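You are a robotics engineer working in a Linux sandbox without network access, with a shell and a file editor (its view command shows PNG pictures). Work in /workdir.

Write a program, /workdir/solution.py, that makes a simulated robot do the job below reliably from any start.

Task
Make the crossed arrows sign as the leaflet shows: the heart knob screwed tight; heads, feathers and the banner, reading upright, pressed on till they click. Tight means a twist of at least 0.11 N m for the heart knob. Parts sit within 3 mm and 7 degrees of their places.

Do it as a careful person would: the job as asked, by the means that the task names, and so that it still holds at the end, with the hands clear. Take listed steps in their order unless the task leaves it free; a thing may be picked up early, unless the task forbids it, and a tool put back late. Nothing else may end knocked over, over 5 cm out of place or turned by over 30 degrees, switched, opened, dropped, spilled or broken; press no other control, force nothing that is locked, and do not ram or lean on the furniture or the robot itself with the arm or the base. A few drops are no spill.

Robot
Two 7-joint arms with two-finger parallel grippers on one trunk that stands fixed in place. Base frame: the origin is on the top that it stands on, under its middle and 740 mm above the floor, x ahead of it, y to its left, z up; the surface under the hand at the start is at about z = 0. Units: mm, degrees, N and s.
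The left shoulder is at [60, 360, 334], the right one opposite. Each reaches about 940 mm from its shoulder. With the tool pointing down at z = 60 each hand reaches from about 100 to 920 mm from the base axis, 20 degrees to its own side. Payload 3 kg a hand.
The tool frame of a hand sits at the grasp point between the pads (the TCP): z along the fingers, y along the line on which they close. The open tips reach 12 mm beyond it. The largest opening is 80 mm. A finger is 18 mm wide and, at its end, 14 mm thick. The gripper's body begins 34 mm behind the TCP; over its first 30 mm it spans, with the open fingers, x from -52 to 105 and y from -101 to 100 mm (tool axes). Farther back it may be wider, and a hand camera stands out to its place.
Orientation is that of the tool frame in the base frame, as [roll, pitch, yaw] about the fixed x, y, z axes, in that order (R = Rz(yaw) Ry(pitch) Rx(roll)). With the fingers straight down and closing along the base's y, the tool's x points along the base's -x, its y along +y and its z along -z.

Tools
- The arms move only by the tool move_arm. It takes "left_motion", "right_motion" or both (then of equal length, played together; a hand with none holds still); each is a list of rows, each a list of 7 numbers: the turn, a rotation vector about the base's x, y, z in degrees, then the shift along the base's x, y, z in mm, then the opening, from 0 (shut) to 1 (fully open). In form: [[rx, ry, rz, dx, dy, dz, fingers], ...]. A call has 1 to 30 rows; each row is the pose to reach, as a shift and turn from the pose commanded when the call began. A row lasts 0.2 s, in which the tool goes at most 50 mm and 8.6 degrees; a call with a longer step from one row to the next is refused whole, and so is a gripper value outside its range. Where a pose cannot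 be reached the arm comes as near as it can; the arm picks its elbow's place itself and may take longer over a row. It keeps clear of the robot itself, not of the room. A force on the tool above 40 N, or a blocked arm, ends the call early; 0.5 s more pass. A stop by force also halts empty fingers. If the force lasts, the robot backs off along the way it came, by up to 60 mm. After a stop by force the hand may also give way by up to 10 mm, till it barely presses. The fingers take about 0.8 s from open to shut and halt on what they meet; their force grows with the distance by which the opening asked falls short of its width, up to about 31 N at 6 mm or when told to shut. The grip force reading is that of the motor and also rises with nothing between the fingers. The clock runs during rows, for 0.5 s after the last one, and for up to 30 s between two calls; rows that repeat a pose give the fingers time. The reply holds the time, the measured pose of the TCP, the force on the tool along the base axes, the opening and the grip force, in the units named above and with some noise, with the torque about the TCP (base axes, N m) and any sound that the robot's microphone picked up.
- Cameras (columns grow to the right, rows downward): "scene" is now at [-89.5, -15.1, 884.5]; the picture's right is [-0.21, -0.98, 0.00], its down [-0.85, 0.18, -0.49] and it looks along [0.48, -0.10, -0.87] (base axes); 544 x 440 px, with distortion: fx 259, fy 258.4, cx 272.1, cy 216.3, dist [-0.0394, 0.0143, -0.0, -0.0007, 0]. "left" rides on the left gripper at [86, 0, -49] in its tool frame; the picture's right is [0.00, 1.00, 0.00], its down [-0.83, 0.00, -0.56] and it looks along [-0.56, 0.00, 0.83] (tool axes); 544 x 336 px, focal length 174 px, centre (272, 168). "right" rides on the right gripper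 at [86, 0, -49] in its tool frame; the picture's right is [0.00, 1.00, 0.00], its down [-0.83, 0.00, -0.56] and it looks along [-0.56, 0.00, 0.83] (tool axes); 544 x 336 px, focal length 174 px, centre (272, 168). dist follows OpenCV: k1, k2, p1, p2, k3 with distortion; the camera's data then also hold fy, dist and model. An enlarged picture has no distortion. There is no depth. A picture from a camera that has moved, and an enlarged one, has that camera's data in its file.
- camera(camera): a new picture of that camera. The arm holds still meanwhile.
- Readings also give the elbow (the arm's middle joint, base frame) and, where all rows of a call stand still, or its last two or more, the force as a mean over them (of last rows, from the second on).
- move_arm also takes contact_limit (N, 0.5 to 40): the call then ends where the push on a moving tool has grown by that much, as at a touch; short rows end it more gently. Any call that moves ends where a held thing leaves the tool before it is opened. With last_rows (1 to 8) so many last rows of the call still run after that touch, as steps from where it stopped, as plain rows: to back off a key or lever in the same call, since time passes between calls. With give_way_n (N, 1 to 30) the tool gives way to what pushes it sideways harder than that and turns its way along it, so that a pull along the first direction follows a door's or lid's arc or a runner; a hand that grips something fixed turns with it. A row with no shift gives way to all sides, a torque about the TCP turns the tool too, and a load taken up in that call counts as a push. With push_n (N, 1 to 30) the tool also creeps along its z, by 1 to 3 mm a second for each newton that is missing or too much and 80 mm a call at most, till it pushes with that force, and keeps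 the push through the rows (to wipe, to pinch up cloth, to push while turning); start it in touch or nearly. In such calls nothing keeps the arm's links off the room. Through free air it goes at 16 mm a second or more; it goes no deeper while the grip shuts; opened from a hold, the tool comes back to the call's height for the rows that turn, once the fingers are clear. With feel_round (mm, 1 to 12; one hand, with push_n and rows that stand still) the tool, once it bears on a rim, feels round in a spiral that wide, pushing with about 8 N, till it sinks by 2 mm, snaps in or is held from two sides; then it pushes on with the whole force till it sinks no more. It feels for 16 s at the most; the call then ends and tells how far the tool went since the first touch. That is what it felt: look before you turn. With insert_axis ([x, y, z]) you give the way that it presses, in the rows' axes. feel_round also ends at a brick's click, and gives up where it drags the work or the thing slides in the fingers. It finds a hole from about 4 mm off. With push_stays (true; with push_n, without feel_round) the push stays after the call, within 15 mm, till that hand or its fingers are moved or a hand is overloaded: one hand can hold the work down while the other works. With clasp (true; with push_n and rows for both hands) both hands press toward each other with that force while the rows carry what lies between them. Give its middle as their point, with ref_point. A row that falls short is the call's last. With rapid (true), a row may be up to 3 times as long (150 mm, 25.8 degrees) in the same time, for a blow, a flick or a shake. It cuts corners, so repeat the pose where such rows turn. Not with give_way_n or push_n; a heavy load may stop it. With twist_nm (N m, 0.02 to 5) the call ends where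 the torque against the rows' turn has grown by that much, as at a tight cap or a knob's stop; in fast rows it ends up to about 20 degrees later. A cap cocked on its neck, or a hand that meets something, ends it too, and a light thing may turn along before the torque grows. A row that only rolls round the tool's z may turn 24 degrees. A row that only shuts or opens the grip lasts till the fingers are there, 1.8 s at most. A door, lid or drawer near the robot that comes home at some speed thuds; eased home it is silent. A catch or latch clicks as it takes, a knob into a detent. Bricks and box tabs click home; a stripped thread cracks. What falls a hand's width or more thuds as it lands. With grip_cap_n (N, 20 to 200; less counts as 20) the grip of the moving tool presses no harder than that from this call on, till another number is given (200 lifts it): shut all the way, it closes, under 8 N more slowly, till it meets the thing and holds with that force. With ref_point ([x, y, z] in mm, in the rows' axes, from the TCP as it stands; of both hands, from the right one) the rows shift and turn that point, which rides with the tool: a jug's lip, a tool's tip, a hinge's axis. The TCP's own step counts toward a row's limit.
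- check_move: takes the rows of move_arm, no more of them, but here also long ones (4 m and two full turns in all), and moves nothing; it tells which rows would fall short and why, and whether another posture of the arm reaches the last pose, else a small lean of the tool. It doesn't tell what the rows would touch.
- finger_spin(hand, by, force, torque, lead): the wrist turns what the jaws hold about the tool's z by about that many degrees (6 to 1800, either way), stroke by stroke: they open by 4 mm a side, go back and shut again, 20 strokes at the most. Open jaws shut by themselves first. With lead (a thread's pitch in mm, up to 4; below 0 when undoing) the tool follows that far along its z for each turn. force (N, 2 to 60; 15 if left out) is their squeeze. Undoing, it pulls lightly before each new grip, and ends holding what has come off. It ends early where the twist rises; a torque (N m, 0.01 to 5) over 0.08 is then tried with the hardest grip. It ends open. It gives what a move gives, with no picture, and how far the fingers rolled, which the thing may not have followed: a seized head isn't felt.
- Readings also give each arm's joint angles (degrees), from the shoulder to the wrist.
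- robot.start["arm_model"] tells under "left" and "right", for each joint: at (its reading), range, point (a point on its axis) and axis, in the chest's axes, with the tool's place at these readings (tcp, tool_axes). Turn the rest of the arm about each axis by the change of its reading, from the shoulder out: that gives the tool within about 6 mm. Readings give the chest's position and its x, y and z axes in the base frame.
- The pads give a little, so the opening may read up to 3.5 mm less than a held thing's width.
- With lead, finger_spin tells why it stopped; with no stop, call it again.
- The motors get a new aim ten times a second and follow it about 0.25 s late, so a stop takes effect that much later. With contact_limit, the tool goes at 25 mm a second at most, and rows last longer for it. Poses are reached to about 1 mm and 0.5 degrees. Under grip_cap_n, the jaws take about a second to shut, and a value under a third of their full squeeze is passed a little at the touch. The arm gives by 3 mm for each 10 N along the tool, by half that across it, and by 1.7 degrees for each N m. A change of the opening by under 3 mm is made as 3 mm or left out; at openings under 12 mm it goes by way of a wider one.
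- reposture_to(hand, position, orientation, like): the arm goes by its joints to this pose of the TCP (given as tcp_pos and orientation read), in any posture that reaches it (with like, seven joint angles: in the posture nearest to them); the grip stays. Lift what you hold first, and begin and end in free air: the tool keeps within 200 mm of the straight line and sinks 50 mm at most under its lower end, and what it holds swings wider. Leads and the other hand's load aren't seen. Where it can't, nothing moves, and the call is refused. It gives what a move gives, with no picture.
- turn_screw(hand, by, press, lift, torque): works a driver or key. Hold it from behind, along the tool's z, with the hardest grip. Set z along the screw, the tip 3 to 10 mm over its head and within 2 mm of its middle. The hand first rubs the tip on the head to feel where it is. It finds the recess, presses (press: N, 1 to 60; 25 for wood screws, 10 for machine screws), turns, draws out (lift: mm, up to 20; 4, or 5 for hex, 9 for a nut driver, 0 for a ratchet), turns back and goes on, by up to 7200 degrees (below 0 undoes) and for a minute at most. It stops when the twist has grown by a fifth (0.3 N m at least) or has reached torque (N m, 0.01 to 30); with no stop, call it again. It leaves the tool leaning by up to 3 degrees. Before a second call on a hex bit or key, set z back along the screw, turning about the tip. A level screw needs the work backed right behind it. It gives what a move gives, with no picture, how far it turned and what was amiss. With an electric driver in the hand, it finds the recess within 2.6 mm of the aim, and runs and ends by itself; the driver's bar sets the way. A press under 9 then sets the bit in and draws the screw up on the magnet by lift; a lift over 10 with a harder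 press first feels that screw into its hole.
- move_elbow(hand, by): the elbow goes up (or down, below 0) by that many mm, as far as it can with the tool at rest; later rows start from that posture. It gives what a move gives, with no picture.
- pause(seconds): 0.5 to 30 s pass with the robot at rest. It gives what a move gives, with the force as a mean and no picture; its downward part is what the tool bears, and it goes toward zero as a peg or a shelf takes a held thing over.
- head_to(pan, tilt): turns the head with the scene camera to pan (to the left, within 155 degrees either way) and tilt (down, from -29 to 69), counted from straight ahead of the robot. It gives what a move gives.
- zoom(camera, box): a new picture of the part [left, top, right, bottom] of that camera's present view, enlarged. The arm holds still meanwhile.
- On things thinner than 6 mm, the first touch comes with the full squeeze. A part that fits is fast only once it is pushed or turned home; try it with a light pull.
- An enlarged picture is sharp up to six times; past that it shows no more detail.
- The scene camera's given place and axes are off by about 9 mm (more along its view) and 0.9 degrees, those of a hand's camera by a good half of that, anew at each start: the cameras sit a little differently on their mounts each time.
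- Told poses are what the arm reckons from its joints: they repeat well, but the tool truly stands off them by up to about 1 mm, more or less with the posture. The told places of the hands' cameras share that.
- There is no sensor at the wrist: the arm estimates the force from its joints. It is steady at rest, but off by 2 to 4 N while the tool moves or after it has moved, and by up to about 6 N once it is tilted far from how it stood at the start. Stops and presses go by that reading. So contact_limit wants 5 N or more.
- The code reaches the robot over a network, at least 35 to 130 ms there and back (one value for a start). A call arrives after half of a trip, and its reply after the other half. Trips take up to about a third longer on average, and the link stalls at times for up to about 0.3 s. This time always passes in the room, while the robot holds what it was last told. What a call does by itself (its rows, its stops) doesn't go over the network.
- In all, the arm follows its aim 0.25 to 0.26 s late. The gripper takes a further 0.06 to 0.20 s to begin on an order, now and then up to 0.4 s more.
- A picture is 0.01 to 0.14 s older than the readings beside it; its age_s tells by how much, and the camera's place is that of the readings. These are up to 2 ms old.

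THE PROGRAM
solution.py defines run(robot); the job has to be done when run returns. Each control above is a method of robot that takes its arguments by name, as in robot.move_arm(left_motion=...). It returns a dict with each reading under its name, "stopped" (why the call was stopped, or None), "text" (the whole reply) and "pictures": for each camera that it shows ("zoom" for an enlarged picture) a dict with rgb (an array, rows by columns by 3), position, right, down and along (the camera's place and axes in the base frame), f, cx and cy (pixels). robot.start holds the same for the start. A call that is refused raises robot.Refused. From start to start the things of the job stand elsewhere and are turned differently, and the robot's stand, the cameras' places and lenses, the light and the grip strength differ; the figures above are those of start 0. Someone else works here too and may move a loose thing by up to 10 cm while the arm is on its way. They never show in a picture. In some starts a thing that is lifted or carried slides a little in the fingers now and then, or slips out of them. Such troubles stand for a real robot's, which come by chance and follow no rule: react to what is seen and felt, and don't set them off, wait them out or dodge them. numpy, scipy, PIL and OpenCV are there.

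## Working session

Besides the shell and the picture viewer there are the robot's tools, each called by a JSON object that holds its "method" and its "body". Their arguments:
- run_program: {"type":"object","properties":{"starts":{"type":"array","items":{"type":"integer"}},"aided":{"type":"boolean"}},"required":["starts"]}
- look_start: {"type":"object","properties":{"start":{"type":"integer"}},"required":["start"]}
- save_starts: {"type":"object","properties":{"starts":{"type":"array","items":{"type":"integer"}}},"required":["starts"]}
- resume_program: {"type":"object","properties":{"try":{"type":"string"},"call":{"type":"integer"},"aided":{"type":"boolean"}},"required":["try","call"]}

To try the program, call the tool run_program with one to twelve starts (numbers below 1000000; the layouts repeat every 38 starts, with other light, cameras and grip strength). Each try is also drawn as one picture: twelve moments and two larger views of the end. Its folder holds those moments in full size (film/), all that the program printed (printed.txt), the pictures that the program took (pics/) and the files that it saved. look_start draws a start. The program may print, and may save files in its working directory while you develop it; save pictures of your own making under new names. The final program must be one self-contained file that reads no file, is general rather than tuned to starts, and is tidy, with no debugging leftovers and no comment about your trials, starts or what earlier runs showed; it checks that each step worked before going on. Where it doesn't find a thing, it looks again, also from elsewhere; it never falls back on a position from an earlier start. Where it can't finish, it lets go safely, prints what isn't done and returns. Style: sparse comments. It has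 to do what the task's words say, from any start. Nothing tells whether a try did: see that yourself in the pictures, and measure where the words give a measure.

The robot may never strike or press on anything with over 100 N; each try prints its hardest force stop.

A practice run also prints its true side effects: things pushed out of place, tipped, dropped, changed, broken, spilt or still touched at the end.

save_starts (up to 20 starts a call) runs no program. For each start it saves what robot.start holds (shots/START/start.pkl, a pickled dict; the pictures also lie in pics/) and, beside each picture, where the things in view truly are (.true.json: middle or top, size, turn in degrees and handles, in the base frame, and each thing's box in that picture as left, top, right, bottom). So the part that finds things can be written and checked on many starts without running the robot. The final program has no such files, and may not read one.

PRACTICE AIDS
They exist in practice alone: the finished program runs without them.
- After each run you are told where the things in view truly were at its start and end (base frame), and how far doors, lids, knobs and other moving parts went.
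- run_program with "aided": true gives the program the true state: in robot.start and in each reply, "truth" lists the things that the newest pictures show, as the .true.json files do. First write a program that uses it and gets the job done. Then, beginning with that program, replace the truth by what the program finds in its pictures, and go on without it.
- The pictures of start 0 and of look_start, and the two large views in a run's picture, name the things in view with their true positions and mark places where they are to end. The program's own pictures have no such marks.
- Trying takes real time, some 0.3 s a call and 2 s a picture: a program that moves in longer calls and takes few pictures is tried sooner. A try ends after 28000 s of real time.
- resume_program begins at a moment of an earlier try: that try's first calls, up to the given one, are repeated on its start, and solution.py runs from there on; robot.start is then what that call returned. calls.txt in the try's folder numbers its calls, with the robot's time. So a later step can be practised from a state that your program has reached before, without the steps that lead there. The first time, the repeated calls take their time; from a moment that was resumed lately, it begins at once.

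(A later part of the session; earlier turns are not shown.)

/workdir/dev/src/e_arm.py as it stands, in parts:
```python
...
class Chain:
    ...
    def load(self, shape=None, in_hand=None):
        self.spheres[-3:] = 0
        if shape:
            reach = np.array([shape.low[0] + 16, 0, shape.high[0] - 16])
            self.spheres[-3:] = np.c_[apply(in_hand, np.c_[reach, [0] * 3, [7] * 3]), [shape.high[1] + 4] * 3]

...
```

{"method": "run_program", "body": {"starts": [0,3,18,22]}}

```text
start 0: the program ran to its end; ended at 655 s after 315 calls; force stops 0; side effects: none; picture: runs/028_start0/film.png
truly, at the start (base frame, mm): round sign middle [332.0, -38.0, 21.0], turned -87.0 degrees; white arrow shaft middle [290.0, 140.0, 12.0], turned -166.0 degrees; brown arrow shaft middle [332.0, -218.0, 12.0], turned 2.0 degrees; white arrow head middle [196.0, -312.0, 5.0], turned -54.0 degrees; white arrow feather middle [543.0, 300.0, 5.0], turned -99.0 degrees; brown arrow head middle [256.0, 288.0, 5.0], turned 144.0 degrees; brown arrow feather middle [325.0, -429.0, 5.0], turned 17.0 degrees; heart knob middle [628.0, -403.0, 13.0], turned -134.0 degrees; word banner middle [343.0, -339.0, 5.0], turned 26.0 degrees; leaflet middle [628.0, -63.0, 133.0], turned -90.0 degrees; light switch rocker middle [734.0, -500.0, 453.0], turned to 7.0 degrees (shut -7.0, open 7.0)
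truly, at the end (base frame, mm): round sign middle [330.0, -34.0, 21.0], turned -87.0 degrees; white arrow shaft middle [330.0, -34.0, 30.0], turned -42.0 degrees; white arrow head middle [196.0, -312.0, 5.0], turned -54.0 degrees; white arrow feather middle [543.0, 300.0, 5.0], turned -99.0 degrees; brown arrow head middle [256.0, 288.0, 5.0], turned 144.0 degrees; brown arrow feather middle [325.0, -429.0, 5.0], turned 17.0 degrees; word banner middle [343.0, -339.0, 5.0], turned 26.0 degrees
truly, parts that move: light switch rocker turns from -7 (shut) to 7 (open) degrees: 7 at the start, 7 to 7 on the way, 7 at the end
['white head', 'brown head', 'white feather', 'brown feather', 'banner']

start 3: the program ran to its end; ended at 465 s after 303 calls; force stops 0; side effects: none; picture: runs/028_start3/film.png
truly, at the start (base frame, mm): round sign middle [381.0, -510.0, 21.0], turned -85.0 degrees; white arrow shaft middle [358.0, -322.0, 12.0], turned -15.0 degrees; brown arrow shaft middle [88.0, -645.0, 12.0], turned -111.0 degrees; white arrow head middle [142.0, -459.0, 5.0], turned 42.0 degrees; white arrow feather middle [310.0, -202.0, 5.0], turned 146.0 degrees; brown arrow head middle [154.0, -264.0, 5.0], turned -112.0 degrees; brown arrow feather middle [189.0, -806.0, 5.0], turned -54.0 degrees; heart knob middle [378.0, -777.0, 13.0], turned 139.0 degrees; word banner middle [250.0, -712.0, 5.0], turned -179.0 degrees; red short wedge block middle [422.0, -67.0, 9.0], turned -3.0 degrees; pink long wedge block middle [428.0, 6.0, 9.0], turned 4.0 degrees; white square block middle [428.0, 77.0, 9.0], turned -176.0 degrees; pink slim slant block middle [283.0, -69.0, 9.0], turned 4.0 degrees; leaflet middle [632.0, 255.0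, 133.0], turned -90.0 degrees; red square block middle [283.0, 4.0, 9.0], turned -178.0 degrees
truly, at the end (base frame, mm): round sign middle [382.0, -513.0, 21.0], turned -86.0 degrees; white arrow shaft middle [382.0, -513.0, 30.0], turned -41.0 degrees; brown arrow shaft middle [382.0, -513.0, 29.0], turned 50.0 degrees; white arrow head middle [142.0, -459.0, 5.0], turned 42.0 degrees; white arrow feather middle [310.0, -202.0, 5.0], turned 146.0 degrees; brown arrow head middle [154.0, -264.0, 5.0], turned -112.0 degrees; heart knob middle [381.0, -514.0, 45.0], turned -79.0 degrees; leaflet middle [632.0, -515.0, 133.0], turned -90.0 degrees; pink long wedge block middle [428.0, 431.0, 9.0], turned 177.0 degrees; pink slim slant block middle [428.0, 506.0, 9.0], turned 177.0 degrees; red short wedge block middle [276.0, 504.0, 9.0], turned -178.0 degrees; teal wide slant block middle [428.0, 579.0, 9.0], turned 2.0 degrees; quilt frame middle [358.0, 255.0, 18.0], turned -90.0 degrees; leaflet middle [632.0, 255.0, 133.0], turned -90.0 degrees
['white head', 'brown head', 'white feather', 'brown feather', 'banner']

start 18: the program ran to its end; ended at 814 s after 569 calls; force stops 5, the hardest at 73 N; side effects: none; picture: runs/028_start18/film.png
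truly, at the start (base frame, mm): round sign middle [263.0, -32.0, 21.0], turned 78.0 degrees; white arrow shaft middle [496.0, 30.0, 12.0], turned -91.0 degrees; brown arrow shaft middle [461.0, -248.0, 12.0], turned -102.0 degrees; white arrow head middle [164.0, -231.0, 5.0], turned -157.0 degrees; white arrow feather middle [257.0, 204.0, 5.0], turned -178.0 degrees; brown arrow head middle [427.0, 276.0, 5.0], turned 90.0 degrees; brown arrow feather middle [265.0, -312.0, 5.0], turned -140.0 degrees; heart knob middle [306.0, -398.0, 13.0], turned 175.0 degrees; word banner middle [348.0, -247.0, 5.0], turned -98.0 degrees; leaflet middle [632.0, -15.0, 133.0], turned -90.0 degrees; light switch rocker middle [734.0, -450.0, 453.0], turned to 7.0 degrees (shut -7.0, open 7.0)
truly, at the end (base frame, mm): round sign middle [394.0, -10.0, 21.0], turned 57.0 degrees; white arrow shaft middle [394.0, -11.0, 30.0], turned 101.0 degrees; brown arrow shaft middle [394.0, -11.0, 30.0], turned -166.0 degrees; white arrow head middle [164.0, -231.0, 5.0], turned -157.0 degrees; white arrow feather middle [257.0, 204.0, 5.0], turned -178.0 degrees; brown arrow head middle [427.0, 276.0, 5.0], turned 90.0 degrees; brown arrow feather middle [265.0, -312.0, 5.0], turned -140.0 degrees; heart knob middle [392.0, -10.0, 50.0], turned -100.0 degrees; word banner middle [348.0, -247.0, 5.0], turned -98.0 degrees; leaflet middle [586.0, -266.0, 149.0], turned -68.0 degrees
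truly, parts that move: light switch rocker turns from -7 (shut) to 7 (open) degrees: 7 at the start, 7 to 7 on the way, 7 at the end
['heart knob', 'white head', 'brown head', 'white feather', 'brown feather', 'banner']

start 22: the program ran to its end; ended at 1041 s after 824 calls; force stops 0; side effects: none; picture: runs/028_start22/film.png
truly, at the start (base frame, mm): round sign middle [385.0, 15.0, 21.0], turned 89.0 degrees; white arrow shaft middle [412.0, 180.0, 12.0], turned 8.0 degrees; brown arrow shaft middle [276.0, -191.0, 12.0], turned 166.0 degrees; white arrow head middle [180.0, -33.0, 5.0], turned 150.0 degrees; white arrow feather middle [455.0, 309.0, 5.0], turned 145.0 degrees; brown arrow head middle [347.0, 275.0, 5.0], turned 25.0 degrees; brown arrow feather middle [460.0, -303.0, 5.0], turned 146.0 degrees; heart knob middle [263.0, -351.0, 13.0], turned -93.0 degrees; word banner middle [370.0, -382.0, 5.0], turned -179.0 degrees; leaflet middle [627.0, -8.0, 133.0], turned -89.0 degrees; light switch rocker middle [734.0, -450.0, 453.0], turned to 7.0 degrees (shut -7.0, open 7.0); red short wedge block middle [422.0, 433.0, 9.0], turned -3.0 degrees
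truly, at the end (base frame, mm): round sign middle [384.0, 15.0, 21.0], turned 90.0 degrees; white arrow shaft middle [384.0, 15.0, 30.0], turned 135.0 degrees; brown arrow shaft middle [384.0, 15.0, 29.0], turned -135.0 degrees; white arrow head middle [316.0, 82.0, 37.0], turned 135.0 degrees; brown arrow head middle [347.0, 275.0, 5.0], turned 25.0 degrees; brown arrow feather middle [460.0, -303.0, 5.0], turned 146.0 degrees; heart knob middle [385.0, 15.0, 45.0], turned 98.0 degrees; word banner middle [370.0, -382.0, 5.0], turned -179.0 degrees; leaflet middle [627.0, -8.0, 133.0], turned -89.0 degrees; pink slim slant block middle [283.0, 431.0, 9.0], turned 4.0 degrees; red short wedge block middle [422.0, 433.0, 9.0], turned -3.0 degrees
truly, parts that move: light switch rocker turns from -7 (shut) to 7 (open) degrees: 7 at the start, 7 to 7 on the way, 7 at the end
['white head', 'brown head', 'white feather', 'brown feather', 'banner']
```

```bash
cd /workdir; cat dev/tr.sh; for s in 0 3; do echo "#### $s"; grep -n "==\|Setback\|Error\|File\|STOP\|REFUSED\|SOUND\|TEXT" runs/028_start$s/trace.txt | cut -c1-200 | tail -50; done
```

```text
#!/bin/bash
# tr.sh run from-pattern [n]: compact trace
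sed -n "/$2/,\$p" /workdir/runs/$1/trace.txt | grep -v '^ *[~^]*$\|Traceback\|raise \|^<run_path>\|^    [a-z].*self\.\|^    self\.' | sed 's/File "solution.py", //; s/  */ /g' | cut -c1-150 | head -${3:-40}
#### 0
1:== white shaft call 12
20:== brown shaft call 62
36:== heart knob call 93
81:== white head call 249
83:Setback: the white head is out of reach this way.
85:  File "solution.py", line 1587, in advance
88:  File "solution.py", line 1300, in take
92:Setback: the white head is out of reach this way.
94:  File "solution.py", line 1270, in drag
97:  File "solution.py", line 1277, in slide
101:Setback: the white head is out of reach this way.
103:  File "solution.py", line 1270, in drag
106:  File "solution.py", line 1277, in slide
110:Setback: the white head is out of reach this way.
112:  File "solution.py", line 1270, in drag
115:  File "solution.py", line 1277, in slide
119:Setback: the white head is out of reach this way.
121:  File "solution.py", line 1270, in drag
124:  File "solution.py", line 1277, in slide
128:Setback: the white head is out of reach this way.
130:  File "solution.py", line 1270, in drag
133:  File "solution.py", line 1277, in slide
137:Setback: the white head is out of reach this way.
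139:  File "solution.py", line 1270, in drag
142:  File "solution.py", line 1277, in slide
145:   REFUSED 284 reposture_to [ 199. -320.  115.] [  25.   57.   53.  107.  -53.   21. -191.] it found no way there; nothing moved
146:   REFUSED 285 reposture_to [ 199. -320.  115.] [  29.   53.   48.  108.  -43.   17. -197.] it found no way there; nothing moved
147:   REFUSED 287 reposture_to [ 199. -320.  115.] [  20.   64.   60.  105.  -65.   27. -185.] it found no way there; nothing moved
148:Setback: the left arm found no way.
150:  File "solution.py", line 1254, in approach
153:  File "solution.py", line 841, in travel
156:   REFUSED 291 reposture_to [ 184. -304.  114.] [  91.   13.  -82.  165. -153.  -31.  -22.] it found no way there; nothing moved
157:   REFUSED 292 reposture_to [ 184. -304.  114.] [  87.   10.  -76.  164. -158.  -30.  -16.] it found no way there; nothing moved
159:Setback: the white head is out of reach this way.
161:  File "solution.py", line 1270, in drag
164:  File "solution.py", line 1277, in slide
168:Setback: the white head is out of reach this way.
170:  File "solution.py", line 1270, in drag
173:  File "solution.py", line 1277, in slide
176:   REFUSED 303 reposture_to [ 187. -309.  114.] [ -5.   3.  46. 165. 163. -28.  -8.] it found no way there; nothing moved
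177:   REFUSED 304 reposture_to [ 187. -309.  114.] [-27.   5.  70. 166. 158. -29.  -2.] it found no way there; nothing moved
178:   REFUSED 305 reposture_to [ 187. -309.  114.] [-42.  14.  89. 168. 145. -32.  16.] it found no way there; nothing moved
179:   REFUSED 307 reposture_to [ 187. -309.  114.] [138. -14. -91. 168. 145. -32.  16.] it found no way there; nothing moved
180:   REFUSED 308 reposture_to [ 187. -309.  114.] [140. -10. -95. 167. 149. -31.  10.] it found no way there; nothing moved
181:Setback: the right arm found no way.
183:  File "solution.py", line 1254, in approach
186:  File "solution.py", line 841, in travel
190:Setback: the white head is out of reach this way.
192:  File "solution.py", line 1270, in drag
195:  File "solution.py", line 1277, in slide
#### 3
157:  File "solution.py", line 1582, in advance
160:  File "solution.py", line 841, in travel
163:   REFUSED 274 reposture_to [ 144. -459.  106.] [  18.   13.  -75.  165. -158.  -29.  -31.] it found no way there; nothing moved
164:   REFUSED 275 reposture_to [ 144. -459.  106.] [  14.   11.  -69.  164. -162.  -28.  -25.] it found no way there; nothing moved
165:   REFUSED 276 reposture_to [ 144. -459.  106.] [  25.   22.  -86.  167. -144.  -32.  -49.] it found no way there; nothing moved
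166:   REFUSED 277 reposture_to [ 144. -459.  106.] [-155.  -22.   94.  167. -144.  -32.  -49.] it found no way there; nothing moved
167:   REFUSED 278 reposture_to [ 144. -459.  106.] [-156.  -19.   97.  166. -149.  -31.  -43.] it found no way there; nothing moved
168:Setback: the right arm found no way.
170:  File "solution.py", line 1582, in advance
173:  File "solution.py", line 841, in travel
176:   REFUSED 279 reposture_to [ 144. -459.  106.] [  18.   13.  -75.  165. -158.  -29.  -31.] it found no way there; nothing moved
177:   REFUSED 280 reposture_to [ 144. -459.  106.] [  14.   11.  -69.  164. -162.  -28.  -25.] it found no way there; nothing moved
178:   REFUSED 281 reposture_to [ 144. -459.  106.] [  25.   22.  -86.  167. -144.  -32.  -49.] it found no way there; nothing moved
179:   REFUSED 282 reposture_to [ 144. -459.  106.] [-155.  -22.   94.  167. -144.  -32.  -49.] it found no way there; nothing moved
180:   REFUSED 283 reposture_to [ 144. -459.  106.] [-156.  -19.   97.  166. -149.  -31.  -43.] it found no way there; nothing moved
181:Setback: the right arm found no way.
183:  File "solution.py", line 1582, in advance
186:  File "solution.py", line 841, in travel
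189:   REFUSED 284 reposture_to [ 144. -459.  106.] [  18.   13.  -75.  165. -158.  -29.  -31.] it found no way there; nothing moved
190:   REFUSED 285 reposture_to [ 144. -459.  106.] [  14.   11.  -69.  164. -162.  -28.  -25.] it found no way there; nothing moved
191:   REFUSED 286 reposture_to [ 144. -459.  106.] [  25.   22.  -86.  167. -144.  -32.  -49.] it found no way there; nothing moved
192:   REFUSED 287 reposture_to [ 144. -459.  106.] [-155.  -22.   94.  167. -144.  -32.  -49.] it found no way there; nothing moved
193:   REFUSED 288 reposture_to [ 144. -459.  106.] [-156.  -19.   97.  166. -149.  -31.  -43.] it found no way there; nothing moved
194:Setback: the right arm found no way.
196:  File "solution.py", line 1582, in advance
199:  File "solution.py", line 841, in travel
202:   REFUSED 289 reposture_to [ 144. -459.  106.] [  18.   13.  -75.  165. -158.  -29.  -31.] it found no way there; nothing moved
203:   REFUSED 290 reposture_to [ 144. -459.  106.] [  14.   11.  -69.  164. -162.  -28.  -25.] it found no way there; nothing moved
204:   REFUSED 291 reposture_to [ 144. -459.  106.] [  25.   22.  -86.  167. -144.  -32.  -49.] it found no way there; nothing moved
205:   REFUSED 292 reposture_to [ 144. -459.  106.] [-155.  -22.   94.  167. -144.  -32.  -49.] it found no way there; nothing moved
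206:   REFUSED 293 reposture_to [ 144. -459.  106.] [-156.  -19.   97.  166. -149.  -31.  -43.] it found no way there; nothing moved
207:Setback: the right arm found no way.
209:  File "solution.py", line 1582, in advance
212:  File "solution.py", line 841, in travel
215:   REFUSED 294 reposture_to [ 144. -459.  106.] [  18.   13.  -75.  165. -158.  -29.  -31.] it found no way there; nothing moved
216:   REFUSED 295 reposture_to [ 144. -459.  106.] [  14.   11.  -69.  164. -162.  -28.  -25.] it found no way there; nothing moved
217:   REFUSED 296 reposture_to [ 144. -459.  106.] [  25.   22.  -86.  167. -144.  -32.  -49.] it found no way there; nothing moved
218:   REFUSED 297 reposture_to [ 144. -459.  106.] [-155.  -22.   94.  167. -144.  -32.  -49.] it found no way there; nothing moved
219:   REFUSED 298 reposture_to [ 144. -459.  106.] [-156.  -19.   97.  166. -149.  -31.  -43.] it found no way there; nothing moved
220:Setback: the right arm found no way.
222:  File "solution.py", line 1582, in advance
225:  File "solution.py", line 841, in travel
228:   REFUSED 299 reposture_to [ 144. -459.  106.] [  18.   13.  -75.  165. -158.  -29.  -31.] it found no way there; nothing moved
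229:   REFUSED 300 reposture_to [ 144. -459.  106.] [  14.   11.  -69.  164. -162.  -28.  -25.] it found no way there; nothing moved
230:   REFUSED 301 reposture_to [ 144. -459.  106.] [  25.   22.  -86.  167. -144.  -32.  -49.] it found no way there; nothing moved
231:   REFUSED 302 reposture_to [ 144. -459.  106.] [-155.  -22.   94.  167. -144.  -32.  -49.] it found no way there; nothing moved
232:   REFUSED 303 reposture_to [ 144. -459.  106.] [-156.  -19.   97.  166. -149.  -31.  -43.] it found no way there; nothing moved
233:Setback: the right arm found no way.
235:  File "solution.py", line 1582, in advance
238:  File "solution.py", line 841, in travel
```

```bash
cd /workdir; for s in 18 22; do echo "#### $s"; grep -n "==\|Setback\|Error\|STOP\|REFUSED\|SOUND\|TEXT" runs/028_start$s/trace.txt | cut -c1-220 | tail -60; done
```

```text
#### 18
1:== white shaft call 13
25:== brown shaft call 83
40:== heart knob call 121
63:Setback: the knob cannot be turned from here.
71:   STOP 222 reposture_to stopped (right hand): the force on the tool passed its limit at 73 N (the readings are from after the stop); the commanded pose is now the measured on
72:Setback: the right arm was stopped (stopped (right hand): the force on the tool passed its limit at 73 N (the readings are from after the stop); the commanded pose is now the measured one).
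80:   STOP 223 reposture_to stopped (right hand): the force on the tool passed its limit at 69 N (the readings are from after the stop); the commanded pose is now the measured on
81:Setback: the right arm was stopped (stopped (right hand): the force on the tool passed its limit at 69 N (the readings are from after the stop); the commanded pose is now the measured one).
92:Setback: the knob is not on the stud.
102:   STOP 244 reposture_to stopped (left hand): the force on the tool passed its limit at 40 N (the readings are from after the stop); the commanded pose is now the measured one
103:Setback: the left arm was stopped (stopped (left hand): the force on the tool passed its limit at 40 N (the readings are from after the stop); the commanded pose is now the measured one).
111:   STOP 245 reposture_to stopped (left hand): the force on the tool passed its limit at 40 N (the readings are from after the stop); the commanded pose is now the measured one
112:Setback: the left arm was stopped (stopped (left hand): the force on the tool passed its limit at 40 N (the readings are from after the stop); the commanded pose is now the measured one).
120:   STOP 246 reposture_to stopped (left hand): the force on the tool passed its limit at 40 N (the readings are from after the stop); the commanded pose is now the measured one
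121:Setback: the left arm was stopped (stopped (left hand): the force on the tool passed its limit at 40 N (the readings are from after the stop); the commanded pose is now the measured one).
134:Setback: the heart knob is nowhere to be seen.
#### 22
1:== white shaft call 12
20:== brown shaft call 61
47:== heart knob call 129
90:== white head call 277
112:Setback: the seat of the white head is not to be seen.
119:   SOUND 323 heard snap
120:   TEXT 323 heard: snap
```

```bash
cd /workdir; dev/tr.sh 028_start22 "== white head" 70; tail -5 runs/028_start22/trace.txt; echo; dev/tr.sh 028_start18 "== heart" 70
```

```text
== white head call 277
 saw white head [177.5 -32.2 0. 0. 0. 149.8] 0.9 0.99
 fit white head [-0.1 0.4 -0.1 -0. -0. -0. ] 1.0
 grip white head left 0 43.6 [ 0. 0.2 -0.2 -0. -0.3 0.1] [ 1.7 -0.9 -0.9]
 fit sign [-1.6 1.2 -0.3 -0.1 -0.1 -0.2] 0.86
 held [ 1.3 1. -1. -0. 0.1 -0.8] 0.98
 fit sign [-0.2 0.1 -0.2 -0.1 -0.1 0. ] 0.93
 fit white shaft [-0.5 -0.5 -0. 0. 0. -0.1] 0.96
 off [ 2.2 -0.5 18.1 -0. -0.1 -0.3]
 held [ 1.3 1. -0.9 0.1 0.1 -0.8] 0.95
 fit sign [-0.5 -0.1 0.1 -0.1 -0.1 0. ] 0.76
 fit white shaft [ 0. -0.3 0.1 0. -0. 0. ] 0.79
 off [ 0.6 -0.1 0.2 0.1 -0.1 0.1]
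 short 8.73 [ 1.2 -0.5 -0.3] [ 0.4 0.4 -8.2 0.1 0. -0.1]
 fit sign [ 0.7 0.2 -0.3 -0.1 -0.1 -0.1] 0.92
 held [ 1.7 1.1 -0.7 0.2 -0.3 -0.7] 0.94
 fit sign [-0.3 0.1 -0.2 -0.1 -0.2 0. ] 0.89
 fit white shaft [-0.1 0.2 0. 0. 0. -0. ] 0.91
 off [ 0.5 -0.4 19. -0. -0.4 -0.3]
 held [ 1.5 1.1 -1.1 0.1 -0.3 -0.8] 0.92
 fit sign [-0.3 -0.4 -0.2 -0.1 -0.1 0.1] 0.74
 fit white shaft [ 0. -0.1 0. 0. 0. -0. ] 0.46
Setback: the seat of the white head is not to be seen.
 line 1412, in attach
 T = self.line_up()
 line 1395, in line_up
 SOUND 323 heard snap
 TEXT 323 heard: snap
 saw white head [329.1 69.7 0. 0. 0. 130. ] 0.67 0.0
 saw white head [ 444.2 -82.6 0. 0. 0. -124.4] 0.39 0.15
 saw white head [329.1 89.7 0. 0. 0. 140. ] 0.82 0.0
 saw white head [546. 179.9 0. 0. 0. 110.6] 0.66 0.16
 saw white head [ 88.7 298. 0. 0. 0. -116.1] 0.57 0.18
 saw white head [ 546.8 114.8 0. 0. 0. -116.4] 0.56 0.3
 saw white head [306.6 69.7 0. 0. 0. 130. ] 0.79 0.0
 saw white head [ 545.2 -106.4 0. 0. 0. 115.4] 0.55 0.35
 saw white head [ 545.1 21.4 0. 0. 0. -114.3] 0.52 0.49
 saw white head [436.6 -50.3 0. 0. 0. 160. ] 0.51 0.0
 saw white head [298.5 94.3 0. 0. 0. 134.3] 0.85 0.5
 saw white head [450.4 301.6 0. 0. 0. 166.7] 0.82 0.42
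 saw white head [ 97.2 302.4 0. 0. 0. -112. ] 0.46 0.1
 saw white head [359.1 57.2 0. 0. 0. 40. ] 0.4 0.0
 saw white head [ 557.6 -177.1 4.7 -4.1 -1.1 -114.7] 0.49 0.42
 saw white head [ 2.1 -68.3 2.7 0.2 1.2 94.5] 0.36 0.19
 saw white head [ 548.2 12.5 0. 0. 0. -116.4] 0.63 0.39
 saw white head [457.5 -37.5 0. 0. 0. -70. ] 0.55 0.0
 saw white head [ 548.4 -196.2 0. 0. 0. -116.4] 0.47 0.39
 saw white head [547.9 -48.4 0. 0. 0. 115.2] 0.38 0.26
 saw white head [ 556. 95. 4.3 -3.6 -1.6 -116. ] 0.61 0.44
 saw white head [ 556.5 -81.8 6.8 -1.7 -1.9 -117. ] 0.51 0.32
 saw white head [ 558.5 -171. -1.3 -0. -1.7 -101.4] 0.48 0.26
 saw white head [ 376.9 -364.8 0.6 -0. 0.5 -25.3] 0.42 0.19
 saw white head [322.5 80. 0. 0. 0. 130. ] 0.81 0.0
 saw white head [ 56.2 283.4 0. 0. 0. -35.9] 0.58 0.36
 saw white head [ 546. -191.3 0. 0. 0. 116.6] 0.53 0.3
 saw white head [445. -40. 0. 0. 0. 160.] 0.52 0.0
 saw white head [311.4 89. 0. 0. 0. 134.6] 0.82 0.26
 saw white head [452.9 320.4 0. 0. 0. -6.9] 0.59 0.29
 saw white head [ 544.3 140.5 0. 0. 0. -115.1] 0.41 0.24
 saw white head [541.6 191. 0. 0. 0. 94.5] 0.38 0.23
 saw white head [ 543.1 -196.6 0. 0. 0. -117.1] 0.47 0.24
 saw white head [ 547.9 -115.4 0. 0. 0. 115.6] 0.35 0.32
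 saw white head [544.9 -44.9 0. 0. 0. 107.1] 0.34 0.43
 saw white head [ 551.9 -169.1 -2.6 -2.6 2.4 -101. ] 0.52 0.25
 saw white head [ 548.2 -81.6 0.7 1.3 0.8 -115.8] 0.49 0.16
 saw white head [ 25.9 -259.8 2.9 -0. -0.1 133.5] 0.43 0.08
 saw white head [ 546.8 59.3 1.4 2. 1.9 -115. ] 0.35 0.37
 saw white head [294. 82.2 0. 0. 0. 134.7] 0.82 0.84
 saw white head [327.6 73.3 0. 0. 0. 140. ] 0.6 0.0
 saw white head [ 370.1 8.3 0. 0. 0. -140. ] 0.34 0.0
   saw white head [300.3  79.8   0.    0.    0.  134.5] 0.79 0.7
   saw white head [ 88.5 297.1   0.    0.    0.   14.5] 0.59 0.27
   saw white head [436.3 -48.7   0.    0.    0.  160. ] 0.52 0.0
   saw white head [333.9  65.9   0.    0.    0.  140. ] 0.59 0.0
   saw white head [300.2  80.    0.    0.    0.  134.9] 0.85 0.69

== heart knob call 121
 saw sign [263.4 -32.3 0. 0. 0. 78.7] 0.79 0.83
 saw sign [263.3 -32. 0. 0. 0. 78.6] 0.75 0.81
 saw sign [263.3 -32. 0. 0. 0. 78.7] 0.76 0.83
 saw sign [263.5 -32. 0. 0. 0. 78.7] 0.77 0.8
 saw sign [263.4 -32.2 0. 0. 0. 78.7] 0.77 0.89
 saw sign [264.5 -33.6 7.1 0. -0.7 78.6] 0.35 0.92
 saw sign [259.7 -32.1 7. -0.3 0.5 78.7] 0.33 0.92
 saw sign [263.7 -28.5 6.3 0.5 0.2 78.6] 0.36 0.92
 mount right [-2.8 -7.5 5. -0.5 -0. 0.1] 0.67
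 saw heart knob [ 306.5 -399.6 0. 0. 0. 175.3] 0.97 1.0
 saw heart knob [ 305.6 -399.7 0. 0. 0. 175.5] 0.99 0.99
 fit heart knob [-0.4 0.3 -0.6 -0. 0. -0.1] 0.98
 grip heart knob right 10 42.1 [-0.3 -0.5 -0.5 -0. 0.2 0. ] [ 1.5 1.7 -1.6]
 fit sign [ 0.8 -0. 0.1 0. -0.1 -0. ] 0.88
 held [-0. 0.3 -0.9 -0. 0.1 1.2] 1.0
 fit sign [-0.1 0. 0.2 0. -0.1 0. ] 0.89
 off [-0.8 1.2 17.7 -0.2 0.1 1.3]
 held [ 0.2 0.4 -1. -0. -0. 1.3] 0.94
 fit sign [-0.1 0.1 0.2 0. -0. 0. ] 0.94
 off [-0.1 -0.2 0.8 -0.1 0.2 -0.3]
 short -0.06 [-0.3 1.6 0.3] [-0.5 -0.3 0.6 0.1 0. 0.1]
 turn [ -0.2 -0.7 37. 0.1 0.1 -139.6] [-0.2 0.2 -0.2] 
Setback: the knob cannot be turned from here.
 line 1510, in screw
 line 1546, in regrip
 STOP 222 reposture_to stopped (right hand): the force on the tool passed its limit at 73 N (the readings are from after the stop); the commanded pose
Setback: the right arm was stopped (stopped (right hand): the force on the tool passed its limit at 73 N (the readings are from after the stop); the c
 line 816, in swing
 line 820, in swing
 STOP 223 reposture_to stopped (right hand): the force on the tool passed its limit at 69 N (the readings are from after the stop); the commanded pose
Setback: the right arm was stopped (stopped (right hand): the force on the tool passed its limit at 69 N (the readings are from after the stop); the c
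 line 836, in travel
 line 820, in swing
 fit sign [ 2.2 0.3 -0.2 0. -0. -1.3] 0.21
 saw sign [390.5 -56.1 0. 0. 0. 63.2] 0.77 0.86
 fit sign [ 0.1 0.3 -0.1 0.1 0.1 0.1] 0.5
Setback: the knob is not on the stud.
 line 1565, in advance
 line 1484, in retake
 saw heart knob [ 370.8 -45.5 0. 0. 0. -116.4] 0.92 1.0
 saw heart knob [ 377.9 -28.8 0. 0. 0. -119.4] 0.81 0.86
 STOP 244 reposture_to stopped (left hand): the force on the tool passed its limit at 40 N (the readings are from after the stop); the commanded pose 
Setback: the left arm was stopped (stopped (left hand): the force on the tool passed its limit at 40 N (the readings are from after the stop); the com
 line 836, in travel
 line 820, in swing
 STOP 245 reposture_to stopped (left hand): the force on the tool passed its limit at 40 N (the readings are from after the stop); the commanded pose 
Setback: the left arm was stopped (stopped (left hand): the force on the tool passed its limit at 40 N (the readings are from after the stop); the com
 line 836, in travel
 line 820, in swing
 STOP 246 reposture_to stopped (left hand): the force on the tool passed its limit at 40 N (the readings are from after the stop); the commanded pose 
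Setback: the left arm was stopped (stopped (left hand): the force on the tool passed its limit at 40 N (the readings are from after the stop); the com
 line 836, in travel
 line 820, in swing
 saw heart knob [401.5 -5.7 0. 0. 0. 158.8] 0.73 0.7
 saw heart knob [ 371.8 -14.4 0. 0. 0. -109.1] 0.81 0.68
 saw heart knob [433.8 424.7 0. 0. 0. 41.2] 0.67 0.52
 saw heart knob [ 378.2 -46.3 0. 0. 0. -107.6] 0.84 0.72
 saw heart knob [436.7 431. 0. 0. 0. 136.3] 0.71 0.49
Setback: the heart knob is nowhere to be seen.
 line 1585, in advance
 line 1077, in search
 saw heart knob [ 396.3 -0.1 0. 0. 0. -108.8] 0.93 0.78
 saw heart knob [ 395.7 14.2 0. 0. 0. -102.4] 0.97 0.9
 saw heart knob [394.9 10.3 0. 0. 0. 166.6] 0.93 0.83
 saw heart knob [ 370.3 -4.1 0. 0. 0. -100. ] 0.94 0.75
 saw heart knob [399. 13.4 0. 0. 0. 166.9] 0.88 0.64
 saw heart knob [415.5 -16. 0. 0. 0. -27.7] 0.85 0.61
 saw heart knob [380.5 -21.6 0. 0. 0. -7.3] 0.95 0.7
 saw heart knob [380.6 9.2 0. 0. 0. 2.3] 0.94 0.59
```

View /workdir/runs/028_start18/film.png

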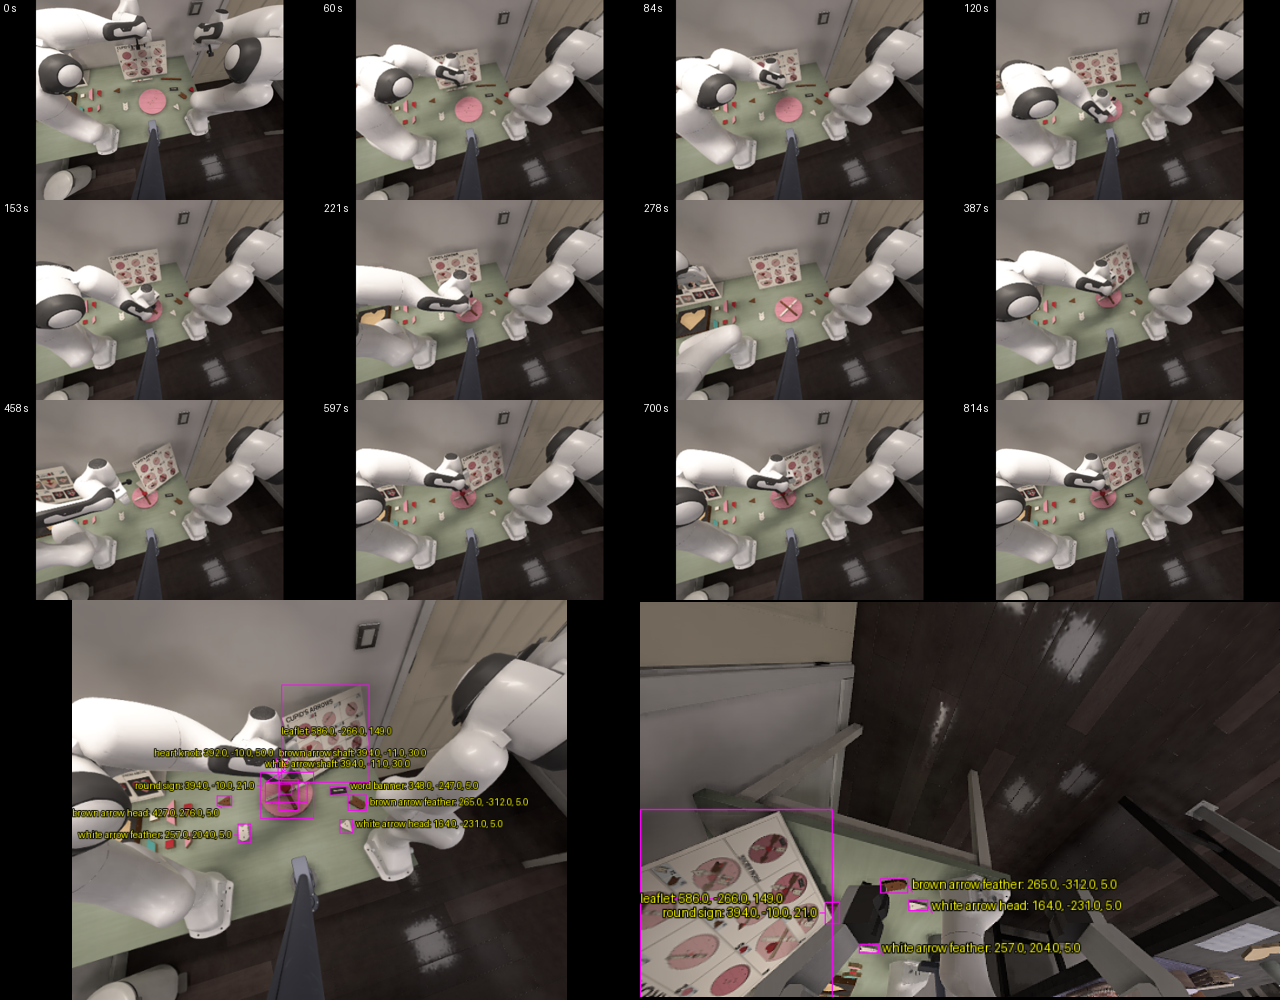

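```bash
cd /workdir; cat dev/src/e_arm.py
```

```text
# ---------------------------------------------------------------- arms

LINKS = [(0, 333, 0), (0, 0, -90), (0, 316, 90), (82.5, 0, 90), (-82.5, 384, -90), (0, 0, 90), (88, 0, 90)]
SENSE = {'right': np.array([1, 1, 1, -1, 1, -1, 1]), 'left': np.array([-1, 1, -1, -1, -1, -1, -1])}
ZERO = {'right': np.array([0, 0, 0, 0, 0, 180, 45]), 'left': np.array([0, 0, 0, 0, 0, 180, -45])}
# Spheres that cover an arm: link (7 is the tool, 8 its fingers, 9 its load), centre, radius.
BALLS = np.array([
    (0, 0, -30, 0, 56), (0, 0, -75, 0, 54), (0, 0, 0, -110, 58), (0, 0, 0, -170, 57),
    (1, 0, 0, 30, 56), (1, 0, 0, 75, 54), (1, 0, -110, 0, 56), (1, 0, -170, 0, 56),
    (2, 0, 0, -60, 52), (2, 0, 0, -100, 58), (2, 80, 60, 0, 52), (2, 80, 20, 0, 52),
    (3, 0, 0, 20, 52), (3, 0, 0, 60, 52), (3, -80, 95, 0, 55), (3, -80, 60, 0, 52),
    (4, 0, 0, -220, 54), (4, 0, 45, -180, 42), (4, 0, 80, -130, 32), (4, 0, 90, -80, 34), (4, 0, 80, 0, 50), (4, 0, 45, 0, 50),
    (5, 0, 0, 0, 48), (5, 88, 35, 0, 47), (5, 88, -15, 0, 47), (6, 0, 0, 75, 45), (6, 42, 42, 82, 26),
    *[(7, 0, y, z, 22) for y in (-82, -42, 0, 42, 82) for z in (-56, -95)],
    (7, 93, 0, -69, 27), (7, 55, 0, -85, 18), (7, -40, 0, -68, 23),
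    *[(8, 0, y, z, 11) for y in (-36, 36) for z in (1, -22)], *[(9, 0, 0, 0, 0)] * 3], float)
BALL_LINK = BALLS[:, 0].astype(int)
MAST = np.array([(0, 0, 15, 52), (35, 0, 40, 36), (35, 0, 90, 36), *[(5 - 0.13 * z, 0, z, 38) for z in range(100, 950, 50)]])


def gaps(a, b):
    """The least gap between two sets of spheres, for each posture."""
    return (norm(a[..., :, None, :3] - b[..., None, :, :3], axis=-1) - a[..., :, None, 3] - b[..., None, :, 3]).min((-1, -2))


class Room:
    """The bare table, the walls, and the foot of the leaflets that lean toward the one ahead. Unseen, they count as near."""
    CELL, LEFT = 4.0, 620
    GRID = lattice((-40, -1000), (800, 640), CELL)

    def __init__(self):
        self.table = np.zeros(self.GRID.shape[:2], bool)
        self.wall, self.foot = 670.0, np.full(self.GRID.shape[1], 450.0)

    def cells(self, x, y):
        return tuple(np.round((value - first) / self.CELL).astype(int).clip(0, size - 1)
                     for value, first, size in zip((x, y), self.GRID[0, 0], self.table.shape))

    def bare(self, points):
        return self.table[self.cells(points[..., 0], points[..., 1])]

    def survey(self, views, doubt=30):
        self.table = sample(views, self.GRID)[0][..., TABLE] > 0.5
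        far = (ndimage.binary_opening(self.table, np.ones((4, 4))) * self.GRID[..., 0]).max(0)
        if (far > 400).any():
            wall = np.percentile(far[far > 400], 85)
            far = ndimage.median_filter(np.where(far > 400, far, wall), 13)
            self.wall, self.foot = wall - doubt - 10, ndimage.minimum_filter(far, int(2 * doubt / self.CELL)) - doubt

    def update(self, view):
        """Takes in a calibrated picture: the foot gives way as far as bare table is seen."""
        found, seen = sample([view], self.GRID, 0.5)
        self.table[seen] = found[seen, TABLE] > 0.5
        beyond = self.GRID[..., 0] > self.foot
        self.foot += self.CELL * (np.cumprod(~beyond | (seen & self.table), 0) * beyond).sum(0)
        self.wall = max(self.wall, ndimage.minimum_filter(self.foot, 25).max() - 10)

    def clearance(self, balls):
        x, y, z, r = np.moveaxis(balls, -1, 0)
        gap = np.minimum(self.wall - x, self.LEFT - y)
        for side in (0, -10, 10, -20, 20, -35, 35, -55, 55):
            ramp = np.maximum(0.81 * (self.foot[self.cells(x, y + side)[1]] - x) + 0.58 * z, z - 275)
            gap = np.minimum(gap, np.hypot(np.maximum(ramp, 0), side) if side else ramp)
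        return (gap - r).min(-1)


class Chain:
    """Kinematics and clearances of one arm."""

    def __init__(self, side, start, room):
        model, chest = start['arm_model'][side], np.array(start['chest position'], float)
        self.side, self.room = side, room
        self.shoulder = np.array(model['point'][0]) + chest
        self.low, self.high = np.array(model['range'], float).T
        self.flange = np.eye(4)
        tcp = np.eye(4)
        tcp[:3, :3], tcp[:3, 3] = np.transpose(model['tool_axes']), np.array(model['tcp']) + chest
        self.flange = inv(self.frames(model['at'])[0, 6]) @ tcp
        foot = [(0, 0, 0, 72), (0, 0, 50, 63), (0, 0, 100, 59), (-80, 0, 45, 70), (-50, 55, 0, 42), (-50, -55, 0, 42)]
        self.foot = np.array(foot) + (*self.shoulder[:2], 0, 0)
        self.spheres = BALLS[:, 1:].copy()

    def load(self, shape=None, in_hand=None):
        self.spheres[-3:] = 0
        if shape:
            reach = np.array([shape.low[0] + 16, 0, shape.high[0] - 16])
            self.spheres[-3:] = np.c_[apply(in_hand, np.c_[reach, [0] * 3, [7] * 3]), [shape.high[1] + 4] * 3]

    def frames(self, joints):
        q = np.radians(np.atleast_2d(joints) * SENSE[self.side] + ZERO[self.side])
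        T, out = frame(*self.shoulder[:2], self.shoulder[2] - LINKS[0][1]), []
        for angle, (a, d, alpha) in zip(q.T, LINKS):
            turn = np.tile(frame(z=d), (len(q), 1, 1))
            turn[:, 0, 0] = turn[:, 1, 1] = np.cos(angle)
            turn[:, 1, 0], turn[:, 0, 1] = np.sin(angle), -np.sin(angle)
            T = T @ frame(a, roll=alpha) @ turn
            out.append(T)
        return np.stack(out + [T @ self.flange], 1)

    def solve(self, T, step=6):
        """All postures for a tool pose, sampled over the last joint."""
        x7, y7, z7, p7 = (T @ inv(self.flange))[:3].T
        outward = p7 - self.shoulder
        q7 = np.radians(wrap(np.degrees(np.arctan2(-outward @ y7, outward @ x7)) + np.arange(0, 360, step)))
        x6 = np.outer(np.cos(q7), x7) - np.outer(np.sin(q7), y7)
        z6 = np.outer(np.sin(q7), x7) + np.outer(np.cos(q7), y7)
        reach = p7 - 88 * x6 - self.shoulder
        L, v = norm(reach, axis=1), unit(reach)
        a, b, da, db = np.hypot(316, 82.5), np.hypot(384, 82.5), np.arctan2(82.5, 316), np.arctan2(82.5, 384)
        found = []
        with np.errstate(invalid='ignore', divide='ignore'):
            q4 = np.arccos((a * a + b * b - L * L) / (2 * a * b)) - np.pi - da - db
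            g = np.arccos((b * b + L * L - a * a) / (2 * b * L)) + db
            vx, vz = (v * x6).sum(1), v @ z7
            for wrist in (1, -1):
                t = np.arctan2(vx, vz) + wrist * np.arccos(np.cos(g) / np.hypot(vx, vz))
                z5 = np.cos(t)[:, None] * z7 + np.sin(t)[:, None] * x6
                x4 = unit(z5 * np.cos(g)[:, None] - v)
                q5 = np.arctan2((z6 * x4).sum(1), (z6 * np.cross(x4, z5)).sum(1))
                x3 = x4 * np.cos(q4)[:, None] - z5 * np.sin(q4)[:, None]
                z3 = x4 * np.sin(q4)[:, None] + z5 * np.cos(q4)[:, None]
                for shoulder in (1, -1):
                    q1 = np.arctan2(shoulder * z3[:, 1], shoulder * z3[:, 0])
                    q2 = shoulder * np.arccos(z3[:, 2].clip(-1, 1))
                    z2 = np.c_[-np.sin(q1), np.cos(q1), 0 * q1]
                    q3 = np.arctan2((x3 * z2).sum(1), (x3 * np.cross(z2, z3)).sum(1))
                    found.append(np.c_[q1, q2, q3, q4, q5, (np.pi - t + 0.5) % (2 * np.pi) - 0.5, q7])
        q = (np.degrees(np.vstack(found)) - ZERO[self.side]) * SENSE[self.side]
        return q[((q > self.low + 1) & (q < self.high - 1)).all(1)]

    def balls(self, joints):
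        F = self.frames(joints)[:, np.minimum(BALL_LINK, 7)]
        centres = np.einsum('nkij,kj->nki', F[..., :3, :3], self.spheres[:, :3]) + F[..., :3, 3]
        return np.concatenate([centres, np.broadcast_to(self.spheres[:, 3:], centres.shape[:2] + (1,))], -1)

    def clearances(self, joints, other, floor=0.0):
        """Per posture: the gap to the robot itself, and to the room."""
        balls = self.balls(joints)
        outer, body = balls[:, BALL_LINK >= 2], balls[:, (BALL_LINK >= 2) & (BALL_LINK < 9)]
        outer[:, -3:, 2] = outer[:, -3:, 2].clip(70)
        own = np.min([gaps(body, np.vstack([self.foot, other])) - 31, gaps(body, MAST) + 10, gaps(balls[:, -3:], np.vstack([self.foot, MAST])) - 10,
                      gaps(balls[:, BALL_LINK == 4], other[:22]) - 140, gaps(balls[:, 19:], balls[:, :8]), gaps(balls[:, BALL_LINK >= 7], balls[:, 14:22])], 0)
        above = (balls[..., 2] - balls[..., 3])[:, (BALL_LINK >= 2) & (BALL_LINK < (9 if floor else 8))].min(1) - floor
        return own, np.minimum(self.room.clearance(outer), above)

    def strain(self, joints, other):
        """How awkward each posture is; infinite where it collides."""
        own, room = self.clearances(joints, other)
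        slack = np.minimum(joints - self.low, self.high - joints)
        cost = (np.maximum(0, 1 - slack / 20) ** 2).sum(1) * 3 + ((joints[:, [2, 4]] / 90) ** 2).sum(1) * 0.5
        cost += np.maximum(0, 1 - own / 35) ** 2 * 4 + np.maximum(0, 8 - own) / 2 + np.maximum(0, 1 - room / 30) ** 2 * 4
        cost += np.maximum(0, 1 - joints[:, 3] / 50) ** 2 * 10
        return np.where((own > -5) & (room > 8), cost, np.inf)
```

```bash
cd /workdir; cat > dev/cl.py <<'EOF'
import sys, pickle, numpy as np
np.set_printoptions(precision=1, suppress=True, linewidth=220)
L=pickle.load(open(f'/workdir/runs/{sys.argv[1]}/log.pkl','rb'))
a,b=int(sys.argv[2]),int(sys.argv[3]); side=sys.argv[4] if len(sys.argv)>4 else None
for i in range(a,min(b+1,len(L))):
    n,kw,r=L[i]
    if isinstance(r,str): print(i,n,'REFUSED',r[:80]); continue
    if n in('camera','zoom','check_move'): print(i,n,kw.get('camera',''),r['text'][:200].replace('\n',' | ') if n=='check_move' else ''); continue
    s=side or kw.get('hand') or ('left' if 'left_motion' in kw else 'right')
    m=kw.get(s+'_motion'); o={k:v for k,v in kw.items() if k in('push_n','contact_limit','twist_nm')}
    f=lambda v:' '.join('%.1f'%x for x in v); g=lambda v:' '.join('%.0f'%x for x in v)
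    print(i,n[:4],s[0],'t%.0f'%r['time_s'],len(m) if m else '',o or '','|',f(r[s+'_tcp_pos']),'|',g(r[s+'_orientation']),'| q',g(r[s+'_joint angles']),'| F',g(r[s+'_wrist_force']),'w%.1f'%r[s+'_width'],(r['stopped'] or '')[:50],r.get('heard',''))
EOF
python3 dev/cl.py 028_start18 195 226
```

```text
195 move r t328 17 {'contact_limit': 8} | 301.9 -404.0 26.4 | 180 -0 130 | q -5 20 -18 155 -136 -9 -197 | F 2 2 -2 w52.9  
196 move r t330 2  | 301.9 -404.0 26.5 | 180 -0 130 | q -5 20 -18 155 -136 -9 -197 | F 2 2 -2 w42.1  
197 move r t332 7  | 301.9 -403.7 91.8 | 180 -0 130 | q 30 12 -48 154 -154 -21 -172 | F 1 -1 -0 w42.1  
198 repo r t335   | 342.1 -217.6 91.9 | 180 -0 96 | q 63 20 -44 142 -147 -27 -106 | F 1 0 0 w42.1  
199 repo r t338   | 257.5 -29.5 91.6 | 180 -0 66 | q 77 26 -22 126 -162 -31 -25 | F -0 0 -1 w42.1  
200 camera right 
201 camera right 
202 zoom right 
203 move r t340 4  | 258.8 -28.5 74.6 | -180 0 64 | q 79 29 -26 126 -155 -31 -31 | F 1 3 0 w42.1  
204 move r t341 1  | 258.8 -28.3 73.7 | 180 0 64 | q 81 30 -28 126 -153 -31 -32 | F 0 3 -0 w42.1  
205 move r t342 1  | 258.8 -28.4 73.6 | 180 -0 64 | q 81 29 -28 126 -153 -30 -32 | F 1 2 -1 w42.1  
206 move r t342 1  | 257.9 -28.1 73.5 | -180 0 64 | q 80 29 -28 126 -153 -31 -33 | F 0 3 -0 w42.1  
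207 move r t343 1  | 258.7 -28.4 74.7 | 180 0 64 | q 81 29 -29 126 -153 -31 -32 | F 1 3 -1 w42.1  
208 camera right 
209 zoom right 
210 move r t344 1  | 258.4 -28.3 74.2 | -180 -0 64 | q 80 29 -28 126 -153 -31 -33 | F 1 4 -1 w42.1  
211 move r t345 1  | 258.4 -28.4 73.8 | 180 -0 64 | q 81 29 -28 126 -153 -30 -32 | F 2 4 -1 w42.1  
212 move r t346 1  | 258.3 -28.3 73.8 | 180 0 64 | q 81 30 -28 126 -153 -31 -32 | F 2 4 -0 w42.1  
213 move r t347 1  | 259.2 -28.6 73.9 | -180 0 64 | q 80 30 -28 126 -153 -31 -32 | F -0 3 1 w42.1  
214 move r t348 1  | 258.2 -28.4 73.8 | 180 -0 64 | q 81 29 -28 126 -153 -30 -32 | F 0 3 -0 w42.1  
215 move r t351 11 {'contact_limit': 8} | 258.1 -28.8 64.4 | -180 0 64 | q 80 30 -27 126 -152 -30 -33 | F -0 2 0 w42.1  
216 move r t357 30 {'push_n': 10, 'twist_nm': 0.35} | 267.9 -32.7 64.0 | -180 0 -107 | q 93 36 -46 129 -131 -34 117 | F 3 6 9 w42.1  
217 move r t359 3  | 267.8 -33.5 64.0 | -180 0 -107 | q 91 35 -44 129 -134 -33 119 | F 0 5 3 w42.1  
218 move r t360 2  | 267.8 -33.6 64.0 | -180 0 -108 | q 91 35 -44 129 -134 -33 119 | F -0 1 -2 w78.1  
219 move r t362 6  | 267.8 -33.6 64.0 | -180 0 -108 | q 91 35 -44 129 -134 -33 119 | F -0 1 -2 w78.1  
220 move r t363 3  | 267.4 -34.3 66.7 | 180 1 -108 | q 91 34 -44 130 -134 -33 119 | F -0 1 -2 w78.1  
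221 repo r t365   | 534.8 -97.7 120.1 | -153 12 -94 | q 51 24 -32 128 -102 -10 46 | F 1 1 1 w78.1  
222 repo r t367   | 628.3 -215.2 172.6 | -142 -0 -95 | q 36 18 -28 127 -92 1 17 | F -5 -5 11 w78.5 stopped (right hand): the force on the tool passed 
223 repo r t369   | 639.0 -329.6 175.9 | -143 -7 -100 | q 25 16 -28 130 -88 4 5 | F -0 1 3 w75.9 stopped (right hand): the force on the tool passed 
224 repo r t373   | 492.7 -709.7 187.2 | 165 -30 -72 | q -11 12 -23 131 -51 34 -96 | F -2 1 -3 w72.9  
225 repo r t375   | 270.3 -835.4 330.0 | -180 -0 -66 | q -59 -5 -7 124 -0 60 -180 | F 0 0 -3 w72.9  
226 repo l t379   | 263.5 -25.7 152.4 | 180 -0 -16 | q 53 0 9 150 0 30 -134 | F -1 1 2 w25.2  
```

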